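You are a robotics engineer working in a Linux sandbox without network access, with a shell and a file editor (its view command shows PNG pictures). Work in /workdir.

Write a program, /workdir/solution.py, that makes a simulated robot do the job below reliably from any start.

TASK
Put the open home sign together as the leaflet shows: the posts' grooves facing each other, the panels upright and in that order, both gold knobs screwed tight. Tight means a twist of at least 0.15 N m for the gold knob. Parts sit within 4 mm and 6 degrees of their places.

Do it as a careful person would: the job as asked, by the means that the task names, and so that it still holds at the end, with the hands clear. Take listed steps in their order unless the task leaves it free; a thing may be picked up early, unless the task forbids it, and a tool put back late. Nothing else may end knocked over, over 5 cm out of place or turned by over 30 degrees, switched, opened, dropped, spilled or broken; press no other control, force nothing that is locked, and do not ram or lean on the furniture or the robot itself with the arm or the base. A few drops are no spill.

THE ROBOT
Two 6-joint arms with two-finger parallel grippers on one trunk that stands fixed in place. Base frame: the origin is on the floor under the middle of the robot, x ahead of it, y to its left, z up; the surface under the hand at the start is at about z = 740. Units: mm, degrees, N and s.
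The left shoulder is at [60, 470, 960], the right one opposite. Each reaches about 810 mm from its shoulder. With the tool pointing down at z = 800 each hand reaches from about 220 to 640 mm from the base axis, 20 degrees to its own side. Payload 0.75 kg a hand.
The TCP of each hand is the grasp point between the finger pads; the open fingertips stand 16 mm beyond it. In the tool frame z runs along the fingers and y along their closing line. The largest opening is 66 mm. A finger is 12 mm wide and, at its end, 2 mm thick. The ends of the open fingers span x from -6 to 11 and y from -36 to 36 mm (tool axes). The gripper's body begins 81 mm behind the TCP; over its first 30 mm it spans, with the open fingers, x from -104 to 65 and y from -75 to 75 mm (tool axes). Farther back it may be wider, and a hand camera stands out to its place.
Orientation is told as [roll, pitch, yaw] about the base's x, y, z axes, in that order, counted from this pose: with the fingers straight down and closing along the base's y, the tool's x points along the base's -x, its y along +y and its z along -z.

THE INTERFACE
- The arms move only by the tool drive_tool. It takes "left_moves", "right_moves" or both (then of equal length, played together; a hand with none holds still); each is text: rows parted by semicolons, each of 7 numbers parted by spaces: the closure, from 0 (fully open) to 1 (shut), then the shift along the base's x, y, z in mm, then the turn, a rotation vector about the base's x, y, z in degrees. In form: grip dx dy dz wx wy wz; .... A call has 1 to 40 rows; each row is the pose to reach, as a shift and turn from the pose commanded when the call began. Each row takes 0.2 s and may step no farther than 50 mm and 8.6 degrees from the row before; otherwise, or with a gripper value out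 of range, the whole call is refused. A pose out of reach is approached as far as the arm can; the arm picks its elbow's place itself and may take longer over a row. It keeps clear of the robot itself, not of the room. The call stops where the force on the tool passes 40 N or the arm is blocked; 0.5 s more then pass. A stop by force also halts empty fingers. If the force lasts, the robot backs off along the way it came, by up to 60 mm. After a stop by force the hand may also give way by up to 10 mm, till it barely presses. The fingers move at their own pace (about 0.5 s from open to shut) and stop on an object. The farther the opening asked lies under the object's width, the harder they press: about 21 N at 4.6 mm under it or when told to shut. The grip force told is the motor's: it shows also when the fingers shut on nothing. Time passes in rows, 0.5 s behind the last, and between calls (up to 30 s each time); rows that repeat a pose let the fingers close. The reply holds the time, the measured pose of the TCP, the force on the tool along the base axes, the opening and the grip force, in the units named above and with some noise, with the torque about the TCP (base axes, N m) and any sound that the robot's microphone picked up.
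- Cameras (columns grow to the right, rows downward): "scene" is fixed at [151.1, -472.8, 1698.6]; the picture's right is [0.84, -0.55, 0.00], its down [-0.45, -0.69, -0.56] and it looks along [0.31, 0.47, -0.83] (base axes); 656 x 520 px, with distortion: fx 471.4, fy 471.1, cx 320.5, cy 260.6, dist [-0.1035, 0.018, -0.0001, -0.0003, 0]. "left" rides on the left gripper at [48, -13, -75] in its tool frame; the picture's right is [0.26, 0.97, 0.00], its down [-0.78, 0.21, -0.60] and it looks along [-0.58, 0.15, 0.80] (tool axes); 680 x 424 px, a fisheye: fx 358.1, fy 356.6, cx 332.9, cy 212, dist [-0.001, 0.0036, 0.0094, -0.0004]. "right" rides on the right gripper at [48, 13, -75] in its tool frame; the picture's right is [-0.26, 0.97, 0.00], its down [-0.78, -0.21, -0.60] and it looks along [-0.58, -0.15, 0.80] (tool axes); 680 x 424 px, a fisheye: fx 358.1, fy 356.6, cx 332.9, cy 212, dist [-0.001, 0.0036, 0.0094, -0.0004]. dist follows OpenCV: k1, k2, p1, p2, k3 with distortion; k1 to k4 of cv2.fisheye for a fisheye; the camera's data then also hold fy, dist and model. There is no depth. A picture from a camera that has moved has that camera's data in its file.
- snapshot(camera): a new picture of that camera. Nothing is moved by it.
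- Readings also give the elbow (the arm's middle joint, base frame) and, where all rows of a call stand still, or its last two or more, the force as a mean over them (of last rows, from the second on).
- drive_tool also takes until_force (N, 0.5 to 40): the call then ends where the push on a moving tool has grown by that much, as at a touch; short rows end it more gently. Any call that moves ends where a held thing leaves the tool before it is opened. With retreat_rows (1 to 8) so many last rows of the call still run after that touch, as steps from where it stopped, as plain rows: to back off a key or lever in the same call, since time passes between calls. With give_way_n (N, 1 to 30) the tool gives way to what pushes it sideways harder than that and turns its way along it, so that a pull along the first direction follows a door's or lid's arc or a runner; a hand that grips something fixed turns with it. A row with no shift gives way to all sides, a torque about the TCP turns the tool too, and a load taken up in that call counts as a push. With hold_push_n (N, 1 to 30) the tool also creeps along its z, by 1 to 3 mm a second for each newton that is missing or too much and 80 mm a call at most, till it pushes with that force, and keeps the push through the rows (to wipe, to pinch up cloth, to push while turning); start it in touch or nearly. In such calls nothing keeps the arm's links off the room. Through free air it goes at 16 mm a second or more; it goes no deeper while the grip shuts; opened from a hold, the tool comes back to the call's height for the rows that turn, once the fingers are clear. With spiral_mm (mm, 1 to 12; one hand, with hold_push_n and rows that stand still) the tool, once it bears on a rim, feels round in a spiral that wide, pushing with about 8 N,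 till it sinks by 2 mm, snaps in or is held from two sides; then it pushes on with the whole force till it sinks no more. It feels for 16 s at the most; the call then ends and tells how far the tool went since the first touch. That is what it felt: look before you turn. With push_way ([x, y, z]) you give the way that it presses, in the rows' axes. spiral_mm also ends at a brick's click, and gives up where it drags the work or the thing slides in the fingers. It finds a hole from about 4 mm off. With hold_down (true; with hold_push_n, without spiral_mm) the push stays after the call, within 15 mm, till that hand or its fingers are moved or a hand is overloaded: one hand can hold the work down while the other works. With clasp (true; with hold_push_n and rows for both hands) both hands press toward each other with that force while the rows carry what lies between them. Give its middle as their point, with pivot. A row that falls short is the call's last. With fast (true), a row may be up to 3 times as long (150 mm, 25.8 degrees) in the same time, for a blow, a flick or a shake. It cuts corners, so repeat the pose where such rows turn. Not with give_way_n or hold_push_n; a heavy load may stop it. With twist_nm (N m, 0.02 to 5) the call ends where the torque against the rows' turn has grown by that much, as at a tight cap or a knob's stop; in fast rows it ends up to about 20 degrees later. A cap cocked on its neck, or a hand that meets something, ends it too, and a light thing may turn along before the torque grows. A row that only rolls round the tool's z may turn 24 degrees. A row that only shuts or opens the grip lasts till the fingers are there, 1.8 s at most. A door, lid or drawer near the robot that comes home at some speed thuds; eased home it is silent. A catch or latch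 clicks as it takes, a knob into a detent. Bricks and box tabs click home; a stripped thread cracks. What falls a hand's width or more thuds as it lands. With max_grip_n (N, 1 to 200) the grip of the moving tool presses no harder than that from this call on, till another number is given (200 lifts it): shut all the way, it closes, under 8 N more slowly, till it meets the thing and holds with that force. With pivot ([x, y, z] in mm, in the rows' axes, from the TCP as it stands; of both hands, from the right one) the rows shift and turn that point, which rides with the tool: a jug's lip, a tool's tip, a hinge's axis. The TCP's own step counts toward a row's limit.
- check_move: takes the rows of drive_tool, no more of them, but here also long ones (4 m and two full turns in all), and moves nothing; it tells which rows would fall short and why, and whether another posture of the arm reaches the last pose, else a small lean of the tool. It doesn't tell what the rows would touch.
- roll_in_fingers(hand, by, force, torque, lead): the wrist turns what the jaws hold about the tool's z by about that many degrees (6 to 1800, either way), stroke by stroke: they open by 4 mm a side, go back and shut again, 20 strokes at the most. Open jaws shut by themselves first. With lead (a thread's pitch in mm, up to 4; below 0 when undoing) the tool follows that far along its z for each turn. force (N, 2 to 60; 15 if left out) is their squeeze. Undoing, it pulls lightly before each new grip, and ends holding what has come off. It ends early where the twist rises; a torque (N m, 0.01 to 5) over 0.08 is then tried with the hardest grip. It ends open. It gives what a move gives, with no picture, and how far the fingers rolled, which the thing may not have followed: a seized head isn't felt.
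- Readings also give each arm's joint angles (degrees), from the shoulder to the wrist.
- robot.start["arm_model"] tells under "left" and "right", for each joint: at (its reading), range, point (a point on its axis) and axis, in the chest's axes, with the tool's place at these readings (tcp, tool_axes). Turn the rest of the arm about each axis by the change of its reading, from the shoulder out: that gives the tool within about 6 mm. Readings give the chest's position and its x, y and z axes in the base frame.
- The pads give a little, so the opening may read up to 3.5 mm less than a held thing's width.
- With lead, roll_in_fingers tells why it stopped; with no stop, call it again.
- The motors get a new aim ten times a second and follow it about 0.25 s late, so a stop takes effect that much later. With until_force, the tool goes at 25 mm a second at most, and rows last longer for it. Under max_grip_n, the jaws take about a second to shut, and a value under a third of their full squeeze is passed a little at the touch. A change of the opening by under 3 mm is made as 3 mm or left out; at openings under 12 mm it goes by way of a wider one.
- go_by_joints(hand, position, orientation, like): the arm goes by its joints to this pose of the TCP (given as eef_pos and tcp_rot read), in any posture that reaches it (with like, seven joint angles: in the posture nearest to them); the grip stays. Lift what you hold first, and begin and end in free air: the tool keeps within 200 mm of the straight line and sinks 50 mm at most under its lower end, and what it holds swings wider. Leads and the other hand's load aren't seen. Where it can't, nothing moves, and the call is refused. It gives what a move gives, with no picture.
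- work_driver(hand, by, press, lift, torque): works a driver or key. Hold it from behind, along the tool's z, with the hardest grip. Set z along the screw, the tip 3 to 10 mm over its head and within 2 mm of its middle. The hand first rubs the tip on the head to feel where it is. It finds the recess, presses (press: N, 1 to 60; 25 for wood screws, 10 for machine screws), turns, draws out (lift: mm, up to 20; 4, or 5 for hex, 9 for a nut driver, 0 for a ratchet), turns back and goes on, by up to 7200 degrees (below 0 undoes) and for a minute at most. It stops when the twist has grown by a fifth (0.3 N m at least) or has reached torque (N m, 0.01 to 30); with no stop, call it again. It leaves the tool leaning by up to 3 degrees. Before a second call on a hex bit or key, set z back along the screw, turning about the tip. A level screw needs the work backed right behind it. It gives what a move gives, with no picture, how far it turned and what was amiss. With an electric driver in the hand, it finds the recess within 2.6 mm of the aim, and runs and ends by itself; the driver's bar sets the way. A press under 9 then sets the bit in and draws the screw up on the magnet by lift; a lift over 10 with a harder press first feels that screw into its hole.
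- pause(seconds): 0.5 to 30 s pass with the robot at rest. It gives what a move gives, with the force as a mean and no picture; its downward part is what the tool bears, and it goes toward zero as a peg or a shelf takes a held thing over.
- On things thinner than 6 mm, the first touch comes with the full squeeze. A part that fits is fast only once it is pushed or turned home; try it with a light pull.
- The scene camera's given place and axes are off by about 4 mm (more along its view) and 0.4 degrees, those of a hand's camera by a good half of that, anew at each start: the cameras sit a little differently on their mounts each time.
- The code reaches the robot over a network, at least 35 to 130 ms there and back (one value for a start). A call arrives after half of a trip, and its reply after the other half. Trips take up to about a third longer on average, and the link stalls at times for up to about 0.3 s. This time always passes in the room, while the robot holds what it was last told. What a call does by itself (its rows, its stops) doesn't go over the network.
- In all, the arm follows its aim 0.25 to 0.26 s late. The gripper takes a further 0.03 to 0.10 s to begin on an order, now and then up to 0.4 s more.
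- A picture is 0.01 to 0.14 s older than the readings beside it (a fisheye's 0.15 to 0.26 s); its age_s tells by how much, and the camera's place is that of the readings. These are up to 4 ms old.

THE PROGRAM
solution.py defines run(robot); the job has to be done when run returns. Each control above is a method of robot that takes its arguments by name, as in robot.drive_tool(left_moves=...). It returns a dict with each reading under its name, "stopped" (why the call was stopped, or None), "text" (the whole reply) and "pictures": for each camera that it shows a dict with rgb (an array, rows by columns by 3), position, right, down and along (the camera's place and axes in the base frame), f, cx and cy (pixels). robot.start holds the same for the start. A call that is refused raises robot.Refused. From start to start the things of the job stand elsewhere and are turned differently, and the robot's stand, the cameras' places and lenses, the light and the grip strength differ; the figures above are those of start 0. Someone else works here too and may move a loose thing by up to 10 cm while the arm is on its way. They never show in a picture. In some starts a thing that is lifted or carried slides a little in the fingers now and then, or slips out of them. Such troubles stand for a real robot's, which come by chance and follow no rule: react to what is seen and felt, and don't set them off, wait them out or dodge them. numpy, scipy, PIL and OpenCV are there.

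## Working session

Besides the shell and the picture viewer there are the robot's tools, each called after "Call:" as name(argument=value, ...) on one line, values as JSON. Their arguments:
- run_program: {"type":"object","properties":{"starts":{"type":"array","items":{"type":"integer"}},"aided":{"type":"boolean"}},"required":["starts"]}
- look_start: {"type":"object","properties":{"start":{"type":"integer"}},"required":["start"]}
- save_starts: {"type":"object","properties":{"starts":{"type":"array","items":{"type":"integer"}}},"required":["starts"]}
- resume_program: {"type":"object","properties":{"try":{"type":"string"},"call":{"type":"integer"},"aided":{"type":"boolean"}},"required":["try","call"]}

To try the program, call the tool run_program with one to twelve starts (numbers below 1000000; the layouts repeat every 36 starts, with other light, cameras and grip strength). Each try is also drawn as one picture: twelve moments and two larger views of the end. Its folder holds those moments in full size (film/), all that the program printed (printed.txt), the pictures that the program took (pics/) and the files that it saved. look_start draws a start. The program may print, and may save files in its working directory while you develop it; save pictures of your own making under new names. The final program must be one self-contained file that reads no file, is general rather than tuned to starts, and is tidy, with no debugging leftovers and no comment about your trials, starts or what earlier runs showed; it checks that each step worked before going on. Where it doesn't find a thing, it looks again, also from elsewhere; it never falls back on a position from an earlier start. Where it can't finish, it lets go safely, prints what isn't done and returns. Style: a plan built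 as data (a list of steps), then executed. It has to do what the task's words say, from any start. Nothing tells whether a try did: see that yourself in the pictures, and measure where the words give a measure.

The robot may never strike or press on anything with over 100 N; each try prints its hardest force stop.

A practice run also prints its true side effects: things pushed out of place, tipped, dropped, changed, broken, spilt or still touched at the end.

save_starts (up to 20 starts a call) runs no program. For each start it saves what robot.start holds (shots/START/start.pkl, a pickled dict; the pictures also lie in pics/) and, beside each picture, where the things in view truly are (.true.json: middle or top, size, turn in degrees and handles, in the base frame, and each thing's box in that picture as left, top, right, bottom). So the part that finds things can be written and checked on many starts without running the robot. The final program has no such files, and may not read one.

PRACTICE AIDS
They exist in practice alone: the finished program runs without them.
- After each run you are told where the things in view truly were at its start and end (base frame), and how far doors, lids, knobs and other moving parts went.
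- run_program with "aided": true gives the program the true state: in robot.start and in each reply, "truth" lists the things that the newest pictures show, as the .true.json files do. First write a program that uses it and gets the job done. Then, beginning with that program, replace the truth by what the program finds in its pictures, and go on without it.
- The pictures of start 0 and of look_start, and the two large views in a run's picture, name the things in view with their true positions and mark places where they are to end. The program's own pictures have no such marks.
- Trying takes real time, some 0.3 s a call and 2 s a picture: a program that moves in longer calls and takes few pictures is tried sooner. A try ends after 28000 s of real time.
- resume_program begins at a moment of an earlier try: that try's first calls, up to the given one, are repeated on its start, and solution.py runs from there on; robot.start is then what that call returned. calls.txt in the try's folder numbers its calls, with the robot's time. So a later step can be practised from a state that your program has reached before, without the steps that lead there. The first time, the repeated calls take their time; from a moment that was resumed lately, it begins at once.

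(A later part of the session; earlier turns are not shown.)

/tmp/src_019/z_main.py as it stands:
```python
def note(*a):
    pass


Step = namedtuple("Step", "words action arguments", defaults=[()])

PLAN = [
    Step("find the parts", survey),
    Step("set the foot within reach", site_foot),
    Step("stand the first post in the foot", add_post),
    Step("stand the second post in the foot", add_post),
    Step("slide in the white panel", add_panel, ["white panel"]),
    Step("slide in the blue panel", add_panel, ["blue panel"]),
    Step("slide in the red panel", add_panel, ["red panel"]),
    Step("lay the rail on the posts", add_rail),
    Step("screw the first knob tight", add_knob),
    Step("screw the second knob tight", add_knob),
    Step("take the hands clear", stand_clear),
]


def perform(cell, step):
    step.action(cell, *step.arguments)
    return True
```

```bash
cd /workdir && cat src/i_plan.py
```

```text
# ---------------------------------------------------------------- choosing grasps

Move = namedtuple("Move", "cost arm grasp goal final")
Handling = namedtuple("Handling", "width opening")

# Width between the fingers, and their opening on the way in and out.
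HANDLING = {"post": Handling(POST_WIDTH, 46.0), "rail": Handling(RAIL_SIZE[1], 52.0),
            "knob": Handling(2 * KNOB_RADIUS, 50.0), **{name: Handling(PANEL_THICKNESS, 30.0) for name in PANELS}}
POST_TOP = SOCKET_FLOOR + POST_HEIGHT
SEAT_HEIGHTS = {"post": SOCKET_FLOOR, "white panel": 24.0, "blue panel": 56.0, "red panel": 124.0,
                "rail": POST_TOP, "knob": POST_TOP + RAIL_SIZE[2]}
SEATED = spread((0.4, 0.4, 0.2), (0.25, 0.25, 0.8))
RELAY_COST = {"post": 4.0, "knob": 2.0, "rail": 4.0}
KNOB_GRIP_HEIGHT = 10.5
SIGN = slab(*RAIL_SIZE[:2], POST_TOP + RAIL_SIZE[2] + KNOB_HEIGHT, WHITE)


def mouth_height(kind, holder):
    """The z at which a part's underside meets what it goes into, or the table."""
    if holder and holder.kind == "foot" and kind != "post":
        return TABLE_Z + SOCKET_FLOOR + (POST_HEIGHT if kind in PANELS else STUD_TOP)
    return TABLE_Z + (holder.hull.points[:, 2].max() if holder else 0)


def clear_height(kind, holder):
    """The z at which a part's underside is safely over its holder."""
    among_studs = holder and holder.kind == "foot" and kind in PANELS
    return mouth_height(kind, holder) + (28 if among_studs else 14 if holder else 25)


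def seat(kind, end=0, quarters=0):
    """A part's pose in the foot's frame; end is -1 or 1 for the posts and knobs, whose x then points inward."""
    return flat(end * SOCKET_X, 0, SEAT_HEIGHTS[kind], (quarters + 2 * (end > 0)) * np.pi / 2)


def hand_skin(opening):
    return np.vstack([ARM_SKINS[2]] + [FINGER_SKINS[sign] + (0, sign * opening / 2, 0) for sign in (1, -1)])


def shortfall(kind, grasp):
    """How far above its seat a panel has to be let go so that the hand stays off the posts."""
    points = carry(seat(kind) @ grasp, hand_skin(HANDLING[kind].opening))
    near = points[(np.abs(np.abs(points[:, 0]) - SOCKET_X) < POST_WIDTH / 2 + 9) & (np.abs(points[:, 1]) < 19)]
    return max(0.0, SOCKET_FLOOR + STUD_TOP + 7 - near[:, 2].min()) if len(near) else 0.0


def grasp_choices(kind):
    """Tool poses in a part's frame, and what each costs."""
    tilts, offsets, yaws, pad = (-30, -20, -10, 0, 10, 20, 30, 40), (0,), (0, 180), PAD
    if kind == "post":
        height, yaws = 122.0, (0, 90, 180, 270)
    elif kind == "knob":
        height, yaws, tilts, pad = KNOB_GRIP_HEIGHT, range(0, 360, 20), (0, 15, 30, 42, 52), PAD * UP
    elif kind == "rail":
        height, offsets = 10.0, (-30, -15, 0, 15, 30)
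    else:
        height, offsets = PANELS[kind][1] - 9.0, (-40, -25, -12, 0, 12, 25, 40)
    poses, costs = [], []
    for tilt, offset, yaw in itertools.product(tilts, offsets, yaws):
        poses.append(frame((offset, 0, height), about_z(yaw * DEG) @ about_y(-tilt * DEG) @ TOOL_DOWN) @ frame(-pad))
        cost = 0.4 * (tilt / 20) ** 2 + (offset / (20 if kind == "rail" else 45)) ** 2 + 0.4 * (kind == "post" and yaw % 180 != 0)
        costs.append(cost + (0.04 * shortfall(kind, poses[-1]) if kind in PANELS else 0))
    return np.array(poses), np.array(costs)


GRASPS = {kind: grasp_choices(kind) for kind in HANDLING}


def strain(arm, tools, rise, spare):
    """Cost of working at these tool poses and at rise mm above them; infinite out of reach."""
    cost = 0
    for poses in (tools, raised(tools, rise)):
        span = arm.link.span(arm.unbent(poses))
        near = span < arm.STRETCH - spare
        near[near] = arm.reaches(poses[near], spare)
        cost = np.maximum(cost, np.where(near, np.square(np.maximum(span - 555, 0) / 40), np.inf))
    return cost


def holds(cell, kind, poses, rise, spare=0.0):
    """Cost of holding a part at these poses: the two last axes are for the arm and the grasp."""
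    tools = poses[..., None, :, :] @ GRASPS[kind][0]
    return np.stack([strain(arm, tools, rise, spare) for arm in cell.arms.values()], -2) + GRASPS[kind][1] / 2


def room_at(cell, arm, thing, holder):
    """The room for a hand that takes the thing from this holder, or puts it there."""
    near = cell.family(holder) if holder is cell["foot"] and thing.kind != "post" else [holder]
    return Room(arm, (thing, *near, arm.other, "table"), HANDLING[thing.kind].opening, loaded=False)


def crowding(room, tool):
    clearance = room.clearance(room.arm.joints(tool), 20)
    low = carry(tool, ARM_SKINS[2])[:, 2].min() - TABLE_Z
    return np.inf if min(clearance, low) < 4 else (20 - clearance) / 10


def takes(cell, thing, spare=0.0):
    """Cost of taking the thing from where it is, for each arm and grasp; the hand must have room."""
    pose = thing.pose
    cost = holds(cell, thing.kind, pose, clear_height(thing.kind, thing.parent) - pose[2, 3], spare)
    for arm, costs in zip(cell.arms.values(), cost):
        room = room_at(cell, arm, thing, thing.parent)
        for k in np.flatnonzero(np.isfinite(costs)):
            costs[k] += crowding(room, pose @ GRASPS[thing.kind][0][k])
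    return cost


def puts(cell, kind, poses, spare=0.0):
    """Cost of fitting a part at these seats; a knob needs the tool upright."""
    cost = holds(cell, kind, poses, clear_height(kind, cell["foot"]) - TABLE_Z - SEAT_HEIGHTS[kind], spare)
    return np.where(GRASPS[kind][0][:, 2, 2] < -0.999, cost, np.inf) if kind == "knob" else cost


def least(cost):
    return cost.min((-2, -1))


class Errand:
    """The ways of bringing a part to one of its seats: at once, or by way of stops where it is taken anew."""

    def __init__(self, cell, thing, seats, course=()):
        self.cell, self.thing = cell, thing
        station = poses_of(course[-1]) if len(course) else cell["foot"].pose
        self.goals, self.stops = station @ np.array(seats), rests(cell, thing, course)
        self.take, self.put = takes(cell, thing), puts(cell, thing.kind, self.goals)
        stop = holds(cell, thing.kind, self.stops, 32.0, 6.0) + cramped(cell, thing, self.stops, station)
        onward = self.put.min(0)
        for _ in range(3):
            self.via = stop + least(stop + onward)[:, None, None] + RELAY_COST.get(thing.kind, 0)
            onward = np.minimum(onward, self.via.min(0, initial=np.inf))
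        self.direct = least(self.take + self.put.min(0) + cramped(cell, thing, thing.pose[None], station)[0])
        self.relayed = least(self.take + self.via.min(0, initial=np.inf))
        self.cost = min(self.direct, self.relayed)

    def first_move(self, direct=True):
        cell, thing, poses = self.cell, self.thing, np.vstack([self.goals, self.stops])
        cost = self.take + np.vstack([self.put + (0 if direct else np.inf), self.via])
        arms, best = list(cell.arms.values()), None
        rooms = {(arm, final): room_at(cell, arm, thing, cell["foot"] if final or thing.kind == "post" else None)
                 for arm in arms for final in (False, True)}
        for g, a, k in zip(*np.unravel_index(np.argsort(cost, axis=None)[:400], cost.shape)):
            if cost[g, a, k] < (best.cost if best else np.inf):
                grasp, final = GRASPS[thing.kind][0][k], g < len(self.goals)
                total = cost[g, a, k] + crowding(rooms[arms[a], final], poses[g] @ grasp)
                if total < (best.cost if best else np.inf):
                    best = Move(total, arms[a], grasp, poses[g], final)
        if best is None:
            raise Trouble(f"no grasp brings the {thing} to its place")
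        return best


def loose(cell, kind):
    return [thing for thing in cell.things.values() if thing.kind == kind and not thing.seated]


def free_ends(cell, kind):
    taken = [np.sign(thing.value[0, 3]) for thing in cell.family(cell["foot"]) if thing.kind == kind and thing.seated]
    return [end for end in (-1, 1) if end not in taken]


def knob_errands(cell, course=()):
    """An errand for each loose knob, with the studs shared out so that it costs least."""
    knobs = loose(cell, "knob")
    choices = [[Errand(cell, knob, [seat("knob", end)], course) for knob, end in zip(knobs, ends)]
               for ends in itertools.permutations(free_ends(cell, "knob"))]
    return min(choices, key=lambda errands: sum(min(errand.cost, 50) for errand in errands))


def rail_errand(cell):
    return Errand(cell, cell["rail"], [seat("rail", 0, quarters) for quarters in (0, 2)])


def post_orders(cell, take_costs, ends, feet, spare):
    """For each post and free socket to begin with: the cost of standing all the posts, that post and that end."""
    put = {end: [puts(cell, "post", feet @ seat("post", end, quarters), spare) for quarters in range(4)] for end in ends}

    def cost(post, end, free):
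        take = take_costs[post]
        relays = [least(take + stop) + least(stop + put[end][0]) for other in free for stop in put[other]]
        return np.minimum(least(take + put[end][0]), np.min(relays, 0) + RELAY_COST["post"])

    return [(cost(post, end, ends) + sum(cost(other, -end, [-end]) for other in take_costs if other is not post), post, end)
            for post in take_costs for end in ends]


def panel_work(cell, take_costs, feet, spare):
    """The cost of sliding in all the panels, for either way that they may face."""
    return np.array([sum(least(take_costs[name] + puts(cell, name, feet @ seat(name, 0, quarters), spare)) for name in PANELS)
                     for quarters in (0, 2)])


# ---------------------------------------------------------------- where to build, and how to get the foot there

def skyline(cell, ignore, more=()):
    """For each cell of the grid, the z of the top of what stands there; 0 for the bare table."""
    tops = np.zeros(GRID_POINTS.shape[:2], np.float32)
    shapes = [carry(thing.pose, thing.hull.points) for thing in cell.known()
              if thing not in ignore and not isinstance(thing.parent, Arm)]
    for points in sorted([*shapes, *more], key=lambda points: points[:, 2].max()):
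        corners = np.round((points[:, 1::-1] - GRID_ORIGIN[::-1]) / GRID).astype(np.int32)
        cv2.fillConvexPoly(tops, cv2.convexHull(corners), points[:, 2].max())
    return tops


def floor_space(cell, ignore):
    """For each cell of the grid, the distance to the nearest thing on the table."""
    return (ndimage.distance_transform_edt(skyline(cell, ignore) == 0) * GRID).astype(np.float32)


def cramped(cell, thing, poses, station):
    """For a knob or the rail at these poses, by grasp: infinite where a sign at the station leaves the hand no room."""
    if thing.kind not in ("knob", "rail"):
        return np.zeros((len(poses), 1, 1))
    sign = [carry(station, solid.points) for solid in (SIGN, HULLS["foot"])]
    tops = ndimage.grey_dilation(skyline(cell, [thing], sign), 5)
    hand = hand_skin(HANDLING[thing.kind].opening)
    hand = np.vstack([hand, hand - 45 * UP])
    hand = hand[np.unique(np.round(hand / 16), axis=0, return_index=True)[1]]
    hands = np.array([carry(grasp, hand) for grasp in GRASPS[thing.kind][0]])
    blocked = [(at_places(tops, points[..., :2]) > points[..., 2] - 6).any(1) for points in (carry(pose, hands) for pose in poses)]
    return np.where(np.reshape(blocked, (len(poses), 1, len(hands))), np.inf, 0.0)


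def at_places(field, places):
    return sample(field, (places[..., ::-1] - GRID_ORIGIN[::-1]) / GRID)


def poses_of(states):
    """Poses on the table from rows of x, y and yaw."""
    poses = np.tile(np.eye(4), states.shape[:-1] + (1, 1))
    poses[..., :2, 3], poses[..., 2, 3] = states[..., :2], TABLE_Z
    poses[..., 0, 0] = poses[..., 1, 1] = np.cos(states[..., 2])
    poses[..., 1, 0], poses[..., 0, 1] = np.sin(states[..., 2]), -np.sin(states[..., 2])
    return poses


def spread_out(states, points):
    """Where the points of a flat shape lie for each state."""
    places = states[..., None, 0] + 1j * states[..., None, 1] + np.exp(1j * states[..., None, 2]) * (points @ (1, 1j))
    return np.stack([places.real, places.imag], -1)


def rests(cell, thing, course=()):
    """Where the thing may wait for a new grasp: a post in a socket, others on the table, off the foot's course."""
    foot = cell["foot"]
    if thing.kind in ("post", *PANELS):
        taken = [np.sign(other.value[0, 3]) for other in cell.family(foot)[1:] if other is not thing]
        return np.reshape([foot.pose @ seat("post", end, quarters) for end in (-1, 1) for quarters in range(4)
                           if end not in taken and thing.kind == "post"], (-1, 4, 4))
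    turns = np.arange(8) * np.pi / 4 if thing.kind == "rail" else [0.0]
    states = np.array(list(itertools.product(range(250, 620, 30), range(-420, 421, 30), turns)))
    rim = spread_out(states, border(*np.ptp(thing.hull.points, axis=0)[:2], 12.0))
    free = (at_places(floor_space(cell, [thing]), rim).min(1) > 32) & (on_table(cell, rim).min(1) > 25)
    for state in course:
        free &= foot.hull.distance(carry(inverse(poses_of(state)), raised(poses_of(states), 5)[:, :3, 3])) > 60
    return poses_of(states[free])


Tow = namedtuple("Tow", "arm end states")


class Siting:
    """Finds a place for the foot from which the arms can do everything, and the tows that lead there.

    The foot is towed by shut fingertips in a socket. It follows like a trailer.
    """

    CELL = np.array([16.0, 16.0, 7.5 * DEG])
    CORNER = np.array([240.0, -320.0, 0.0])
    SHAPE = (22, 41, 24)
    RIM = border(*FOOT_SIZE[:2], 24.0)
    TRAILER, STEP = 250.0, 12.0

    def __init__(self, cell):
        self.cell, self.foot = cell, cell["foot"]
        self.knobs = [thing for thing in cell.known() if thing.kind == "knob"]
        self.space = floor_space(cell, self.knobs + [self.foot])
        self.edge = on_table(cell, GRID_POINTS).astype(np.float32)
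        self.take = {thing: takes(cell, thing, 3.0) for thing in cell.known() if thing.kind in HANDLING}
        states = self.CORNER + np.moveaxis(np.indices(self.SHAPE), 0, -1) * self.CELL
        cost = self.work(states.reshape(-1, 3), 6.0).reshape(self.SHAPE)
        worst = ndimage.maximum_filter(cost, 3, mode=("nearest", "nearest", "wrap"))
        self.costs = (cost + np.minimum(worst, cost + 5)) / 2

    def state(self):
        return np.r_[self.foot.place[:2], yaw_of(self.foot.pose)]

    def work(self, states, spare):
        """What it costs to build the sign with the foot in these states."""
        cell, rim = self.cell, spread_out(states, self.RIM)
        fit = (at_places(self.space, rim).min(1) > 2 * spare) & (at_places(self.edge, rim).min(1) > spare - 4)
        ends = spread_out(states, np.array([(-SOCKET_X, 0), (SOCKET_X, 0)]))
        reach = [np.linalg.norm(ends - arm.link.shoulder[:2], axis=2) for arm in cell.arms.values()]
        fit &= np.minimum(*reach).max(1) < 580
        feet = poses_of(states[fit])
        posts = {thing: take for thing, take in self.take.items() if thing.kind == "post"}
        cost = np.min([order[0] for order in post_orders(cell, posts, (-1, 1), feet, spare)], 0)
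        cost += panel_work(cell, {name: self.take[cell[name]] for name in PANELS}, feet, spare).min(0)
        studs = [puts(cell, "knob", feet @ seat("knob", end), spare) for end in (-1, 1)]
        cost += np.min([sum(np.minimum(least(self.take[knob] + put), least(put) + RELAY_COST["knob"])
                            for knob, put in zip(knobs, studs)) for knobs in (self.knobs, self.knobs[::-1])], 0)
        rail, put = self.take[cell["rail"]], np.minimum(*[puts(cell, "rail", feet @ seat("rail", 0, k), spare) for k in (0, 2)])
        cost += np.minimum(least(rail + put), rail.min() + least(put) + RELAY_COST["rail"] + 3)
        costs = np.full(len(states), np.inf)
        costs[fit] = cost
        return costs

    def index(self, states):
        cells = np.round((states - self.CORNER) / self.CELL).astype(int)
        return np.ravel_multi_index(np.moveaxis(cells, -1, 0), self.SHAPE, mode=("clip", "clip", "wrap"))

    def crossed(self, states):
        """For each knob, whether the foot would come too near it."""
        to = np.array([knob.place[:2] @ (1, 1j) for knob in self.knobs]) - (states[..., :2] @ (1, 1j))[..., None]
        to = to * np.exp(-1j * states[..., 2:])
        return np.hypot(np.maximum(np.abs(to.real) - FOOT_SIZE[0] / 2, 0), np.maximum(np.abs(to.imag) - FOOT_SIZE[1] / 2, 0)) < 30

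    def rays(self, states, steps=22):
        """The states along straight tows from each state, by either socket, in every direction."""
        ends, ways = np.array([-1, 1])[:, None], np.exp(2j * np.pi * np.arange(24) / 24)
        axis = (np.exp(1j * states[:, 2])[:, None, None] * ends) * np.ones(24)
        pin = (states[:, :2] @ (1, 1j))[:, None, None] + axis * SOCKET_X
        out, pins, steady = [], [], (axis * ways.conj()).real > -0.6
        for _ in range(steps):
            wheel, pin = pin - axis * self.TRAILER, pin + ways * self.STEP
            axis = (pin - wheel) / np.abs(pin - wheel)
            middle = pin - axis * SOCKET_X
            out.append(np.stack([middle.real, middle.imag, np.angle(axis * ends)], -1))
            pins.append(np.stack([pin.real, pin.imag], -1))
        return np.stack(out, 3), np.stack(pins, 3), steady

    def tows(self):
        """Best first: the cost of towing and building, and the tows."""
        arms, start = list(self.cell.arms.values()), self.state()
        posts = np.array([thing.place[:2] for thing in self.take if thing.kind == "post"])
        rim = spread_out(start, self.RIM)
        room, edge = min(14.0, at_places(self.space, rim).min() - 1), min(-20.0, at_places(self.edge, rim).min() - 1)
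        good = self.costs < self.costs.min() + 3
        farness = ndimage.distance_transform_edt(~np.tile(good, 3), (16, 16, 25))[..., self.SHAPE[2]:2 * self.SHAPE[2]]
        beam, results = [(0.0, start, np.zeros(len(self.knobs), bool), [])], []
        for _ in range(4):
            paid, states, cleared, paths = zip(*beam)
            rays, pins, steady = self.rays(np.array(states))
            rim = spread_out(rays, self.RIM)
            space = at_places(self.space, rim).min(-1)
            free = steady[..., None] & (space > room) & (at_places(self.edge, rim).min(-1) > edge)
            free &= np.linalg.norm(pins[..., None, :] - posts, axis=-1).min(-1) > 80
            crossed = np.logical_or.accumulate(self.crossed(rays), 3) | np.array(cleared)[:, None, None, None]
            cost = np.array(paid)[:, None, None, None] + np.cumsum(0.06 + 0.01 * np.maximum(28 - space, 0), 3)
            cost = cost + RELAY_COST["knob"] * (crossed.sum(-1) - np.sum(cleared, 1)[:, None, None, None])
            by_arm = []
            for arm in arms:
                distance = np.linalg.norm(pins - arm.link.shoulder[:2], axis=-1)
                far = np.maximum.accumulate(np.where(free & (distance < 625), np.maximum(distance - 580, 0) / 40, np.inf), 3)
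                by_arm.append(cost + far + 1.0)
            cost, which, cells = np.min(by_arm, 0), np.argmin(by_arm, 0), self.index(rays)
            cost[..., 0] = np.inf

            def entry(k):
                b, e, _, n = k = np.unravel_index(k, cost.shape)
                tow = Tow(arms[which[k]], 2 * e - 1, np.vstack([states[b], rays[k[:3]][:n + 1]]))
                return cost[k], rays[k], crossed[k], paths[b] + [tow]

            total = (cost + self.costs.flat[cells]).ravel()
            results += [(total[k], entry(k)[3]) for k in np.argsort(total)[:12] if np.isfinite(total[k])]
            order = np.argsort((cost + 0.02 * farness.flat[cells]).ravel())[:np.isfinite(cost).sum()]
            coarse = np.round(rays.reshape(-1, 3)[order] / (self.CELL * 1.7)) @ (1e6, 1e3, 1)
            beam = [entry(k) for k in order[np.sort(np.unique(coarse, return_index=True)[1])[:150]]]
            if not beam:
                break
        return sorted(results, key=lambda result: result[0])
```

```bash
cd /workdir && sed -n 1,330p src/j_skills.py
```

```text
# ---------------------------------------------------------------- getting to know the table

def calibrate(cell, arm, views):
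    """Looks at the table from several sides, which tells the errors of the arm and of its camera."""
    unknowns = np.eye(len(cell.belief.cov))
    wanted = np.vstack([unknowns[arm.offsets.part] * 200, unknowns[arm.camera.part][:3]])
    near = [thing for thing in cell.outlined() if thing.parent is None and thing.kind != "knob"]
    near.sort(key=lambda thing: size(thing.place - arm.link.shoulder))
    good = 0
    for attempt in range(views * 2):
        focus = near[attempt % min(3, len(near))].place
        good += bool(cell.take_view(arm, focus, wanted, 40.0 if good else 70.0))
        if good == views:
            return
    raise Trouble(f"the camera of the {arm} doesn't find the table's things")


def overview(cell):
    """Looks at the table from above with the arms out of the way."""
    for heading in (60, 10):
        for arm in cell.arms.values():
            cell.park(arm, heading)
        cell.look(cell.scene)
        if not cell.missing():
            return


def search(cell):
    """Looks with the hands' cameras for what the scene camera doesn't show."""
    for x, y in itertools.product((400, 560), (0, 250, -250, 450, -450)):
        if cell.missing():
            focus = np.array([x, y, TABLE_Z])
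            arm = min(cell.arms.values(), key=lambda arm: size(arm.link.shoulder - focus))
            cell.take_view(arm, focus, np.eye(len(cell.belief.cov))[arm.offsets.part], 60.0)
    if cell.missing():
        raise Trouble(f"not to be found: {cell.missing()}")


def survey(cell):
    overview(cell)
    if not cell["foot"].known:
        raise Trouble("the foot is not to be found")
    for arm in cell.arms.values():
        calibrate(cell, arm, 5)
        cell.park(arm)
    search(cell)


# ---------------------------------------------------------------- taking a part

def unsettle(thing):
    """Allows for a thing on the table, and what carries it, having moved a little."""
    (thing.parent or thing).loosen(spread((3, 3, 0), (0, 0, 0 if thing.kind == "knob" else 1.5)))
    if thing.parent:
        thing.loosen(spread((1.5 if thing.kind in PANELS else 0.3, 0.3, 0.2), 0.5))


def backed(tool, by):
    return tool @ frame((0, 0, -by))


def lift(arm, height, pace=6.0):
    """Raises the tool that far, or as far as it can go."""
    heights = np.linspace(height, 0, 12)
    reached = arm.reaches(np.array([raised(arm.pose, height) for height in heights]), -6.5)
    if reached.any():
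        arm.slide(raised(arm.pose, heights[reached.argmax()]), pace)


def apart(first, second):
    """A measure in mm for how much two poses differ."""
    return size(gap(first, second) * (1, 1, 1, 100, 100, 100))


def come_close(cell, arm, thing, grasp):
    """Brings the hand before the thing and makes sure of the thing's pose. False if it has been moved."""
    before = thing.pose
    cell.park(arm.other)
    cell.go(arm, backed(before @ grasp, 70 if arm.reaches(backed(before @ grasp, 70)) else 45))
    cell.open_wide(arm)
    unsettle(thing)
    seen = cell.look(arm.camera)
    pad = carry(grasp, [PAD, PAD + (30, 0, 0)])
    for _ in range(3):
        wanted = thing.slopes(arm, pad)
        if thing in seen and cell.doubt(wanted) < 0.9:
            break
        seen = cell.take_view(arm, carry(thing.pose, pad[0]), wanted)
    if thing not in seen:
        raise Trouble(f"the {thing} is not to be seen")
    return apart(before, thing.pose) < 15


def reach_for(cell, arm, thing, grasp, opening):
    """Brings the fingers, opened that far, to 25 mm before their pose on the thing."""
    if size((inverse(thing.pose @ grasp) @ arm.pose)[:2, 3]) > 20 or apart(arm.pose, thing.pose @ grasp) > 100:
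        cell.go(arm, backed(thing.pose @ grasp, 45))
    arm.grip(opening)
    arm.slide(backed(thing.pose @ grasp, 25))


def grips(arm, kind):
    return abs(arm.opening - HANDLING[kind].width + 1.5) < 3.0


def take(cell, arm, thing, grasp):
    """Grips the thing and lifts it clear of what holds it."""
    holder, opening = thing.parent, HANDLING[thing.kind].opening
    reach_for(cell, arm, thing, grasp, opening)
    arm.slide(backed(thing.pose @ grasp, 3), 8.0)
    arm.aim(thing.pose @ grasp, tolerance=0.7)
    arm.grip(0)
    note("gripped", thing, arm.opening, arm.miss(thing.pose @ grasp, [PAD]))
    if not grips(arm, thing.kind):
        arm.grip(opening)
        arm.slide(backed(arm.pose, 45))
        raise Trouble(f"the fingers didn't close on the {thing}")
    arm.held, thing.home, thing.seated = thing, (holder, thing.value), False
    thing.hang_on(arm)
    thing.loosen(spread((0.5, 1.5, 0.5), (1.5, 1.0, 2.0)), grasp)
    thing.expect(arm, grasp, spread((np.inf, 0.3, np.inf), (0.6, np.inf, 0.6)))
    lift(arm, max(clear_height(thing.kind, holder) - thing.place[2], 10))
    thing.jolt(0.4)
    if holder:
        holder.loosen(spread((1.5, 1.5, 0), (0, 0, 0.7)))
    cell.look(arm.camera)


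# ---------------------------------------------------------------- putting a part in its place

def tool_for(thing, pose):
    """The tool's pose that puts the held thing at this one."""
    return pose @ inverse(thing.value)


def standing_posts(cell):
    posts = [thing for thing in cell.family(cell["foot"]) if thing.kind == "post"]
    return sorted(posts, key=lambda post: post.value[0, 3])


Stage = namedtuple("Stage", "height shift tilt checked", defaults=(0.0, 0.0, 0.0, False))


class Berth:
    """Where a held part is to go: a pose in a holder, or on the table if there is no holder."""

    def __init__(self, cell, thing, holder, place):
        self.thing, self.holder, self.place = thing, holder, place
        self.on_posts = holder is cell["foot"] and thing.kind != "post"
        self.in_grooves = self.on_posts and thing.kind in PANELS
        self.points = np.zeros((1, 3))
        if thing.kind not in ("post", "knob"):
            self.points = np.array([(-SOCKET_X, 0, 0), (SOCKET_X, 0, 0)])
        self.guides = [holder] * len(self.points)
        if self.on_posts:
            self.guides = [standing_posts(cell)[int(x > 0)] for x in carry(place, self.points)[:, 0]]

    def pose(self, stage=Stage()):
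        """The part's pose at a stage of its way in; it follows the tops of the posts that guide the part."""
        place = self.place
        if self.on_posts:
            tops = np.array([carry(post.value, UP * POST_HEIGHT) for post in self.guides])
            yaw = np.arctan2(*(tops[-1] - tops[0])[1::-1]) if len(tops) > 1 else yaw_of(place)
            place = flat(*tops.mean(0)[:2], place[2, 3], yaw)
        place = place @ frame((stage.shift, 0, stage.height), about_y(stage.tilt))
        return place if self.holder is None else self.holder.pose @ place

    def tool(self, stage=Stage()):
        return tool_for(self.thing, self.pose(stage))

    def ways_in(self):
        """Lists of stages: clear above the berth, just before it, and then into it.

        A panel has half a millimetre of play between the grooves. So one corner goes in first, with room
        to spare, and leans its post outward, which makes room for the other corner.
        """
        kind = self.thing.kind
        hover, mouth = (height(kind, self.holder) - self.pose()[2, 3] for height in (clear_height, mouth_height))
        if not self.in_grooves:
            end = 5.0 * (kind == "knob")
            return [[Stage(hover), Stage(mouth + 3), Stage(max(mouth - 16, end), checked=True), Stage(end)]]
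        end = min(shortfall(kind, inverse(self.thing.value)), mouth - 16)
        return [[Stage(hover), Stage(mouth + 11, -1.8 * lead, 4 * DEG * lead), Stage(mouth, -1.8 * lead, 4 * DEG * lead, True),
                 Stage(mouth, 2.6 * lead, 4 * DEG * lead), Stage(mouth - 7, 2.3 * lead, 0.0, True), Stage(mouth - 16),
                 Stage(end)] for lead in (1, -1)]

    def offsets(self, stage=Stage()):
        return carry(self.thing.pose, self.points) - carry(self.pose(stage), self.points)

    def slopes(self):
        return np.array([self.thing.slopes(guide, [point]) for guide, point in zip(self.guides, self.points)])

    def view(self, cell, arm, slopes):
        return cell.take_view(arm, carry(self.thing.pose, self.points.mean(0)), np.vstack(slopes))


def size_up(cell, arm, berth):
    """Has the other hand look till it is sure how the held part lies to its berth."""
    thing, good = arm.held, 0
    thing.jolt(0.25)
    unsettle(berth.holder)
    for post in berth.guides * berth.on_posts:
        post.loosen(spread(0.1, 0.3))
    for attempt in range(8):
        seen = berth.view(cell, arm.other, berth.slopes()[:, :2])
        good += thing in seen and bool({berth.holder, *berth.guides} & set(seen))
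        doubt = cell.doubt(np.vstack(berth.slopes()[:, :2]))
        note("view", thing, thing in seen, doubt)
        if good >= 2 and doubt < 0.3 + 0.07 * attempt:
            return
        if thing not in seen and attempt % 2:
            thing.jolt()
    raise Trouble(f"can't see how the {thing} lies to its place")


def lower(arm, tool):
    """Lowers the tool bit by bit to this pose. False if it gets stuck on the way."""
    start = arm.pose
    step = gap(start, raised(tool, -0.7))
    count = int(abs(step[2]) / (4.5 if abs(step[2]) < 25 else 18)) + 1
    for k in range(1, count + 1):
        goal = moved(start, step * k / count)
        arm.slide(goal, 4.0, free=False)
        if arm.place[2] > goal[2, 3] + 4.2:
            note("stuck", step[2] * k / count, gap(goal, arm.pose) / spread(1, 1))
            return False
    return True


def has_sunk(cell, arm, berth, stage):
    """Whether the other hand sees the held part down at this stage, rather than caught and turned."""
    arm.held.jolt(0.3)
    seen = cell.look(arm.other.camera)
    for _ in range(3):
        if arm.held in seen:
            note("sunk", berth.offsets(stage))
            return berth.offsets(stage)[:, 2].max() < 3.6
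        arm.held.jolt()
        seen = berth.view(cell, arm.other, berth.slopes()[:, 2:])
    return False


def way_in(arm, berth, attempt):
    """The way in that stretches the arm least; further attempts take turns."""
    ways = [(np.array([berth.tool(stage) for stage in way]), way) for way in berth.ways_in()]
    ways = [(arm.link.span(tools).max(), way) for tools, way in ways if arm.reaches(tools, -6).all()]
    if not ways:
        raise Trouble(f"the place of the {berth.thing} is out of reach")
    return sorted(ways)[attempt // 2 % len(ways)][1]


def feel_in(cell, arm, berth, stages, asides):
    """Tries the way in, aiming aside by each of these in turn and against the arm's drift. True once the part is in."""
    first, points, drifts = stages[0], carry(arm.held.value, berth.points), [np.zeros(3)]
    for aside in asides:
        aside = aside - np.mean(drifts, 0)
        arm.aim(shifted(berth.tool(first), aside), points, 0.6)
        note("aimed", berth.offsets(first), aside)
        for stage in stages[1:]:
            if not lower(arm, shifted(berth.tool(stage), aside * (stage is stages[1]))):
                drifts.append(np.clip(berth.offsets(stage).mean(0) - aside, -2, 2) * (1, 1, 0))
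                break
            if stage.checked and not has_sunk(cell, arm, berth, stage):
                return False
        else:
            return True
        lift(arm, -berth.offsets(first)[:, 2].min())
    return False


def insert(cell, arm, berth):
    """Guides the held part into its berth, trying anew where it catches."""
    thing = arm.held
    for attempt in range(6):
        way = way_in(arm, berth, attempt)
        if apart(arm.pose, berth.tool(way[0])) > 12:
            cell.go(arm, berth.tool(way[0]))
        arm.reserved = [arm.joints(berth.tool(stage)) for stage in (way[2], way[-1])]
        size_up(cell, arm, berth)
        hover, *stages = way_in(arm, berth, attempt)
        if apart(arm.pose, berth.tool(hover)) > 20:
            continue
        radii = np.array([0, 0, 1, 1, 1, 1, 1]) * (1.1 + 0.6 * (attempt % 2)) if thing.kind == "post" else [0.7 * (attempt > 1)]
        asides = [about_z(2.4 * (attempt + k))[0] * radius for k, radius in enumerate(radii)]
        arm.aim(berth.tool(stages[0]._replace(height=hover.height - 2)), carry(thing.value, berth.points), 1.5)
        if feel_in(cell, arm, berth, stages, asides):
            return
        note("CAUGHT", thing)
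        lift(arm, hover.height - berth.offsets()[:, 2].min())
        thing.jolt(0.5)
    raise Trouble(f"the {thing} doesn't go into its place")


def let_go(cell, arm, berth):
    """Opens the fingers and draws them off the part, which is then taken to rest in its berth."""
    thing = berth.thing
    arm.relax()
    arm.grip(HANDLING[thing.kind].opening)
    arm.held, arm.reserved = None, []
    if berth.holder:
        thing.put(berth.holder, berth.place, SEATED)
    else:
        thing.put(None, berth.place, spread((3, 3, 0.1), (0.05, 0.05, 0 if thing.kind == "knob" else 2)))
    if berth.in_grooves:
        lift(arm, clear_height(thing.kind, berth.holder) + 18 - arm.place[2], 12.0)
    else:
        arm.slide(backed(arm.pose, 55 if thing.kind == "post" else 36), 10.0)
    cell.open_wide(arm)


def confirm(cell, berth, watchers):
    """Checks by looking that the part has come to rest in its berth."""
    thing = berth.thing
    corners = thing.hull.points if thing.kind != "knob" else berth.points
    for arm in watchers * 2:
        thing.put(berth.holder, berth.place, SEATED)
        thing.jolt(0.6)
        if thing in berth.view(cell, arm, berth.slopes()):
            off = np.abs(carry(thing.value, corners) - carry(berth.place, corners)).mean(0).max()
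            note("placed", thing, off, gap(berth.place, thing.value) / spread(1, 1))
            if off < 2.5:
                thing.put(berth.holder, berth.place, SEATED)
                return
    raise Trouble(f"the {thing} doesn't sit in its place")


def put_down(cell, arm, holder, place):
    berth = Berth(cell, arm.held, holder, place)
    if holder:
        insert(cell, arm, berth)
```

```bash
cd /workdir && sed -n 331,620p src/j_skills.py; cat src/z_main.py dev/harness.py dev/build.py
```

```text
        let_go(cell, arm, berth)
        confirm(cell, berth, [arm.other, arm])
    else:
        cell.go(arm, berth.tool(Stage(25)))
        cell.look(arm.camera)
        arm.aim(berth.tool(Stage(10)), tolerance=1.5)
        lower(arm, berth.tool(Stage(-2)))
        let_go(cell, arm, berth)
        cell.look(arm.camera)


# ---------------------------------------------------------------- screwing a knob down

ROLL_BACK, ROLL_ON = -160 * DEG, 138 * DEG
TIGHT = 0.15


def tighten(arm):
    """Turns on degree by degree against a stop, till the twist is ample or the fingers slip. Gives its peak."""
    twists, peak = [0.0], 0.0
    for _ in range(9):
        arm.roll(arm.command[5] + DEG, DEG)
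        twists.append(arm.twist)
        peak = max(peak, np.mean(twists[-2:]))
        if peak > 2.1 * TIGHT or (peak > 1.6 * TIGHT and np.mean(twists[-2:]) < peak - 0.03):
            break
    note("twists", np.array(twists) * 10)
    return peak


def stroke(arm):
    """Turns the gripped knob as far as the wrist goes. True if it comes to a stop and withstands the twist."""
    for end in (ROLL_BACK + ROLL_ON) / 2, ROLL_ON:
        if arm.roll(end, 4 * DEG, twist_nm=0.7 * TIGHT) or arm.twist > TIGHT:
            return tighten(arm) > 1.5 * TIGHT
    return False


def set_on_stud(cell, arm, place):
    knob, foot = arm.held, cell["foot"]
    roll = arm.joints(tool_for(knob, foot.pose @ place))[5]
    berth = Berth(cell, knob, foot, place @ frame(axes=about_z(roll - ROLL_BACK - 6 * DEG)))
    insert(cell, arm, berth)
    arm.held, arm.reserved = None, []
    knob.put(foot, berth.place, spread((0.5, 0.5, 4), 0.3))
    return berth


def knob_tool(arm, berth, height=KNOB_GRIP_HEIGHT + 1.5):
    """The tool's pose on a knob on its stud, with the wrist turned all the way back."""
    tool = berth.pose() @ frame(UP * height, TOOL_DOWN) @ frame(-PAD * UP)
    return tool @ frame(axes=about_z(ROLL_BACK - arm.joints(tool)[5]))


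def grip_knob(arm, berth, *height):
    arm.relax()
    arm.grip(42)
    arm.roll(ROLL_BACK, 22 * DEG)
    arm.aim(knob_tool(arm, berth, *height), [PAD * UP], 0.9)
    arm.grip(0)
    note("stroke", arm.opening, arm.place - knob_tool(arm, berth)[:3, 3])


def screw_down(cell, arm, berth):
    """Turns the knob between the fingers down its stud, stroke by stroke, till it is tight.

    A stop that comes before the thread can have run out counts only if a higher grip meets it again.
    """
    knob, doubted = berth.thing, False
    if min(Room(arm, cell.family(berth.holder)).clearance(np.r_[arm.q[:5], roll]) for roll in np.arange(-3, 3.1, 0.5)) < 15:
        cell.park(arm.other)
    for count in range(16):
        if not grips(arm, "knob"):
            raise Trouble(f"the {knob} has come off its stud")
        tight = stroke(arm)
        if tight and (doubted or count * (ROLL_ON - ROLL_BACK) > 5.5 * 2 * np.pi):
            let_go(cell, arm, berth)
            confirm(cell, berth, [arm.other, arm])
            return
        doubted = tight
        grip_knob(arm, berth, KNOB_GRIP_HEIGHT + 1.5 + 1.5 * doubted)
    raise Trouble(f"the {knob} doesn't get tight")


def screw_on_further(cell, knob):
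    """Goes back to a knob that was left on its stud before it was known to be tight."""
    berth = Berth(cell, knob, cell["foot"], seat("knob", np.sign(knob.value[0, 3])))
    arm = cell.arms[SIDES[puts(cell, "knob", berth.pose()).min(1).argmin()]]
    grasp = inverse(knob.pose) @ knob_tool(arm, berth)
    come_close(cell, arm, knob, grasp)
    reach_for(cell, arm, knob, grasp, 42)
    grip_knob(arm, berth)
    screw_down(cell, arm, berth)
    knob.seated = True


# ---------------------------------------------------------------- towing the foot

FINGERTIP = np.array([3.0, 0.0, 14.0])


def tow_poses(cell, tow):
    """Tool poses along a tow, turned and tilted so that the hand has room; None if it has none."""
    arm, room = tow.arm, Room(tow.arm, (cell["foot"], tow.arm.other, "table"), 0.0)
    pins = spread_out(tow.states, np.array([(tow.end * SOCKET_X, 0)]))[:, 0]
    heading = np.arctan2(*(pins[0] - arm.link.shoulder[:2])[::-1])
    choices = []
    for tilt, yaw, skew in itertools.product((0, 8, 16), range(0, 360, 90), (0, -18, 18)):
        lean = about_z(heading) @ about_y(-tilt * DEG) @ about_z(-heading)
        poses = np.array([frame((*pin, TABLE_Z + FOOT_SIZE[2] - 13), lean @ about_z(state[2] + (yaw + skew) * DEG) @ TOOL_DOWN)
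                          for pin, state in zip(pins, tow.states)]) @ frame(-FINGERTIP)
        if arm.reaches(poses, 4).all() and arm.reaches(backed(poses[[0, -1]], 45)).all():
            joints = np.array([arm.joints(pose) for pose in [*poses[::2], poses[-1]]])
            clearance = min(room.clearance(q, 35) for q in joints)
            if clearance > 14 and np.ptp(joints[:, 5]) < np.pi:
                choices.append((tilt / 8 - clearance / 8 + abs(skew) / 15, poses))
    return min(choices, key=lambda choice: choice[0])[1] if choices else None


def drag(cell, tow, poses):
    """Sets the shut fingertips into a socket and draws the foot along. The aim leads by what the arm trails."""
    arm, foot = tow.arm, cell["foot"]
    grasp = inverse(foot.pose) @ poses[0]
    if not come_close(cell, arm, foot, grasp):
        return
    reach_for(cell, arm, foot, grasp, 0)
    arm.aim(backed(foot.pose @ grasp, 19), [FINGERTIP], 1.5)
    arm.slide(foot.pose @ grasp, 5.0, free=False)
    start, way = poses[0, :3, 3], np.sign(arm.joints(poses[-1]) - arm.q)
    length, course = size(poses[-1, :3, 3] - start), unit(poses[-1, :3, 3] - start)
    aim, done = start.copy(), 0
    note("seated", arm.place - start)
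    for _ in range(len(poses) + 12):
        progress = (arm.place - start) @ course
        done = int(np.clip(round(progress / length * (len(poses) - 1)), 0, len(poses) - 1))
        if progress > length - 4 or arm.place[2] > start[2] + 10 or size(aim - arm.place) > 80:
            break
        aim += np.clip(start + course * min(progress + 16, length + 2) - arm.place, -16, 16)
        aim[2] = np.clip(aim[2], start[2] - 6, start[2])
        q = arm.joints(frame(aim, poses[done, :3, :3]))
        arm.drive(np.linspace(arm.command, q + arm.lag(q, way), 4)[1:])
        note("drag", progress, arm.place - start - course * ((arm.place - start) @ course), aim - arm.place)
    foot.put(None, poses_of(tow.states[done]), spread((6, 6, 0.1), (0.05, 0.05, 1 + 0.5 * done)))
    arm.relax()
    arm.slide(backed(arm.pose, 45))
    cell.open_wide(arm)
    for _ in range(3):
        if foot in cell.take_view(arm, foot.place, foot.slopes(arm, foot.hull.points)):
            note("towed", tow.states[0] / (1, 1, DEG), tow.states[done] / (1, 1, DEG), foot.place, yaw_of(foot.pose) / DEG)
            return
    raise Trouble("the foot is not to be seen")


def site_foot(cell):
    """Tows the foot till the arms can reach all that is to be done on it."""
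    for _ in range(12):
        siting = Siting(cell)
        here = siting.work(siting.state()[None], 1.0)[0]
        for cost, tows in siting.tows():
            if here < cost + 1.5:
                note("sited", here, cost)
                return
            tow = tows[0]._replace(states=tows[0].states[:16])
            poses = tow_poses(cell, tow)
            if poses is not None:
                break
        else:
            if np.isfinite(here):
                return
            raise Trouble("there is no way to get the foot within reach")
        note("plan", here, cost, [(t.arm.side, int(t.end), len(t.states) * 12 - 12) for t in tows])
        course = np.vstack([tow.states for tow in tows])
        in_the_way = [knob for knob, crossed in zip(siting.knobs, siting.crossed(course).any(0)) if crossed]
        if in_the_way:
            carry_on(cell, next(errand for errand in knob_errands(cell, course) if errand.thing in in_the_way), direct=False)
        else:
            drag(cell, tow, poses)
    raise Trouble("the foot doesn't get within reach")


# ---------------------------------------------------------------- the steps of the job

def carry_on(cell, errand, direct=True):
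    """Takes a part one move on, to its seat or to a stop on the way."""
    foot, thing, move = cell["foot"], errand.thing, errand.first_move(direct)
    note("move", thing, move.cost, move.arm, move.final, "tilt", np.arccos(-move.grasp[2, 2]) / DEG, move.grasp[:3, 3], move.goal[:3, 3])
    place = inverse(foot.pose) @ move.goal
    if not come_close(cell, move.arm, thing, move.grasp):
        note("MOVED", thing)
        return
    take(cell, move.arm, thing, move.grasp)
    if move.final and thing.kind == "knob":
        screw_down(cell, move.arm, set_on_stud(cell, move.arm, place))
    elif move.final or thing.kind == "post":
        put_down(cell, move.arm, foot, place)
    else:
        put_down(cell, move.arm, None, move.goal)
    thing.seated = move.final


def lay_ready(cell):
    """Moves the rail and the knobs to where an arm that reaches their seats can take them beside the sign."""
    for _ in range(8):
        errands = [errand for errand in [rail_errand(cell), *knob_errands(cell)] if errand.relayed < errand.direct]
        if not errands:
            return
        carry_on(cell, min(errands, key=lambda errand: errand.relayed), direct=False)


def add_post(cell):
    posts, ends, feet = loose(cell, "post"), free_ends(cell, "post"), cell["foot"].pose[None]
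    orders = post_orders(cell, {post: takes(cell, post) for post in posts}, ends, feet, 0.0)
    _, post, end = min(orders, key=lambda order: min(order[0][0], 50) - 99 * (order[1].parent is cell["foot"]))
    carry_on(cell, Errand(cell, post, [seat("post", end)]))


def add_panel(cell, name):
    """The panels all face one way: the first one settles which."""
    seated = [cell[other] for other in PANELS if cell[other].seated]
    quarters = 2 * int(seated[0].value[0, 0] < 0) if seated else np.argmin(
        panel_work(cell, {other: takes(cell, cell[other]) for other in PANELS}, cell["foot"].pose, 0.0)) * 2
    carry_on(cell, Errand(cell, cell[name], [seat(name, 0, quarters)]))


def add_rail(cell):
    carry_on(cell, rail_errand(cell))


def add_knob(cell):
    started = [knob for knob in loose(cell, "knob") if knob.parent is cell["foot"]]
    if started:
        screw_on_further(cell, started[0])
    else:
        carry_on(cell, min(knob_errands(cell), key=lambda errand: errand.cost))


# ---------------------------------------------------------------- after a mishap

def draw_back(cell, arm):
    """Takes an empty hand off whatever it is at."""
    arm.relax()
    if arm.closure == 1 and arm.opening > 2:
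        arm.grip(min(arm.opening + 22, FULL_OPENING))
    if Room(arm).clearance(arm.q) < 20:
        goals = [backed(arm.pose, by) for by in (55, 40, 25, 10) if arm.reaches(backed(arm.pose, by), -6)]
        arm.slide(goals[0] if goals else arm.pose, 8.0)


def put_back(cell, arm):
    """Returns a held part to where it was taken from."""
    thing, foot = arm.held, cell["foot"]
    holder, place = thing.home
    arm.relax()
    if abs(carry(inverse(foot.pose), thing.place)[1]) < 20:
        lift(arm, max(clear_height(thing.kind, foot) - thing.place[2], 0))
    thing.jolt(0.5)
    cell.look(arm.camera)
    put_down(cell, arm, holder, place)


def recover(cell):
    """Empties the hands and looks the table over again."""
    for arm in cell.arms.values():
        arm.reserved = []
        if arm.held and not grips(arm, arm.held.kind):
            arm.held.put(None, arm.held.pose, spread(0, 0))
            arm.held.known, arm.held = False, None
        if not arm.held:
            draw_back(cell, arm)
    for arm in cell.arms.values():
        if arm.held:
            put_back(cell, arm)
    for thing in cell.outlined():
        unsettle(thing)
    overview(cell)
    search(cell)
def note(*a):
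    pass


# ---------------------------------------------------------------- the plan

# A step with parts is repeated till that many of that kind sit in the sign; the others are done once.
Step = namedtuple("Step", "words action arguments kind count", defaults=((), None, 1))

PLAN = [
    Step("find the parts", survey),
    Step("set the foot within reach", site_foot),
    Step("lay the rail and the knobs ready", lay_ready),
    Step("stand the first post in the foot", add_post, (), "post", 1),
    Step("stand the second post in the foot", add_post, (), "post", 2),
    Step("slide in the white panel", add_panel, ["white panel"], "white panel"),
    Step("slide in the blue panel", add_panel, ["blue panel"], "blue panel"),
    Step("slide in the red panel", add_panel, ["red panel"], "red panel"),
    Step("lay the rail on the posts", add_rail, (), "rail"),
    Step("screw the first knob tight", add_knob, (), "knob", 1),
    Step("screw the second knob tight", add_knob, (), "knob", 2),
    Step("take the hands clear", overview),
]


def perform(cell, step):
    """Does one step, recovering from a few mishaps. True once it is done."""
    mishaps, upset = 0, False
    for _ in range(12):
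        try:
            if upset:
                recover(cell)
            upset = False
            step.action(cell, *step.arguments)
            if step.kind is None or sum(thing.seated for thing in cell.known() if thing.kind == step.kind) >= step.count:
                return True
        except (Trouble, cell.robot.Refused) as trouble:
            note("TROUBLE", trouble)
            mishaps, upset = mishaps + 1, True
            if mishaps > 3:
                break
    return False
import pickle, traceback, base64, zlib, time
np.set_printoptions(precision=1,suppress=True,linewidth=200)
class Rec:
    def __init__(s,r,start): s.r=r; s.start=start; s.log=[]; s.Refused=r.Refused; s.truth=r.start.get('truth'); s.t=0
    def __getattr__(s,n):
        def f(**kw):
            o=getattr(s.r,n)(**kw); s.truth=o.get('truth') or s.truth; s.t=o.get('time_s',s.t)
            s.log.append((n,kw,{k:({c:{a:b for a,b in p.items() if a!='rgb'} for c,p in v.items()} if k=='pictures' else v) for k,v in o.items()})); return o
        return f
def note(*a): print('[%d]'%(len(REC.log)+BASE),*[('%.2f'%x if isinstance(x,float) else str(x).replace('\n','')) for x in a],flush=True)
def freeze(cell):
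    r=cell.robot; cell.robot=None; memo={}
    for c in [cell.scene]+[a.camera for a in cell.arms.values()]: c.lens={k:v for k,v in c.lens.items() if k!='rgb'}
    ids={id(n):k for k,n in enumerate(cell.belief.nodes)}
    ref=lambda v:('node',ids[id(v)]) if id(v) in ids else tuple(map(ref,v)) if isinstance(v,tuple) else v
    st=dict(cov=cell.belief.cov,table=cell.table.points if cell.table else None,
        nodes=[{k:ref(v) for k,v in vars(n).items() if k not in('belief','cell','solids','hull','link')} for n in cell.belief.nodes],
        extra={k:v for k,v in vars(cell).items() if isinstance(v,(int,float,str,bool))},
        start={k:({c:{a:(b if a!='rgb' else b.shape) for a,b in p.items()} for c,p in v.items()} if k=='pictures' else v) for k,v in r.start.items()})
    cell.robot=r; return pickle.dumps(st)
def thaw(data,robot):
    st=pickle.loads(data)
    for p in st['start']['pictures'].values(): p['rgb']=np.zeros(p['rgb'],np.uint8)
    rec=Rec(robot,st['start']); cell=Cell(rec); cell.belief.cov=st['cov']; vars(cell).update(st['extra'])
    if st['table'] is not None: cell.table=Solid(st['table'],TABLE,False)
    for n,d in zip(cell.belief.nodes,st['nodes']):
        de=lambda v:v if not isinstance(v,tuple) else cell.belief.nodes[v[1]] if isinstance(v[0],str) else tuple(map(de,v))
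        for k,v in d.items(): setattr(n,k,de(v))
    return cell
_fit=Cell.fit; FITS=[]
def fit(self,picture,things):
    r=_fit(self,picture,things)
    if len(things)>4 or not r[0]:
        n=len(REC.log)+BASE; FITS.append((n,picture.camera.name,str(r)))
        th=[a.held for a in self.arms.values() if a.held]
        if th and REC.truth: note(picture.camera.name,held_error(self,th[0],REC.truth),th[0] in r[0])
        if r[1]: note('astray',picture.camera.name,r[1],'seen',len(r[0]))
        cv2.imwrite('o%03d_%s.jpg'%(n,picture.camera.name),overlay(picture,2)[...,::-1],[1,88])
    return r
Cell.fit=fit
def run(robot):
    global REC,BASE
    BASE=0; first=0
    if RESUME: BASE,first,data=RESUME; cell=thaw(zlib.decompress(base64.b64decode(data)),robot)
    else: cell=Cell(Rec(robot,robot.start))
    REC=cell.robot; states={}; end='ALL DONE'; import io,contextlib; out=io.StringIO()
    with contextlib.redirect_stdout(out):
      try:
        for k,step in list(enumerate(PLAN))[first:LAST]:
            states[k]=(len(REC.log)+BASE,freeze(cell)); t0=time.process_time()
            note('STEP',k,step.words)
            if not perform(cell,step): end='GAVE UP at %d'%k; break
            if REC.truth and k==0: note(versus(cell,REC.truth))
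            note('cpu %.0f t %.0f'%(time.process_time()-t0,REC.t))
        else: states[k+1]=(len(REC.log)+BASE,freeze(cell))
      except Exception as e: print(traceback.format_exc()[-1200:]); end='FAIL step %d call %d: %r'%(k,len(REC.log)+BASE,e)
    states['end']=(len(REC.log)+BASE,freeze(cell))
    pickle.dump((BASE,states,REC.log,FITS),open('log.pkl','wb')); t=out.getvalue(); open('notes.txt','w').write(t)
    print(end[:200],'| caught',t.count('CAUGHT'),'moved',t.count('MOVED'),'calls',len(REC.log),'tows',t.count('towed'),'trouble',t.count('TROUBLE'))
import sys,glob,pickle,zlib,base64,argparse
p=argparse.ArgumentParser(); p.add_argument('--resume',nargs=2); p.add_argument('--last',type=int); p.add_argument('--extra'); p.add_argument('--final',action='store_true'); a=p.parse_args()
s=''.join(open(f).read().rstrip('\n')+'\n\n\n' for f in sorted(glob.glob('/workdir/src/[a-z]_*.py'))).rstrip('\n')+'\n'
if not a.final:
    r=None
    if a.resume:
        st=pickle.load(open(f'/workdir/runs/{a.resume[0]}/log.pkl','rb'))[1]; k=int(a.resume[1])
        r=(st[k][0],k,base64.b64encode(zlib.compress(st[k][1])).decode()); print('resume at call',r[0])
    s+=open('/workdir/dev/tools.py').read()+open('/workdir/dev/harness.py').read()+f'RESUME={r!r}\nLAST={a.last}\n'
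    if a.extra: s+=open(a.extra).read()
open('/workdir/solution.py','w').write(s)
```

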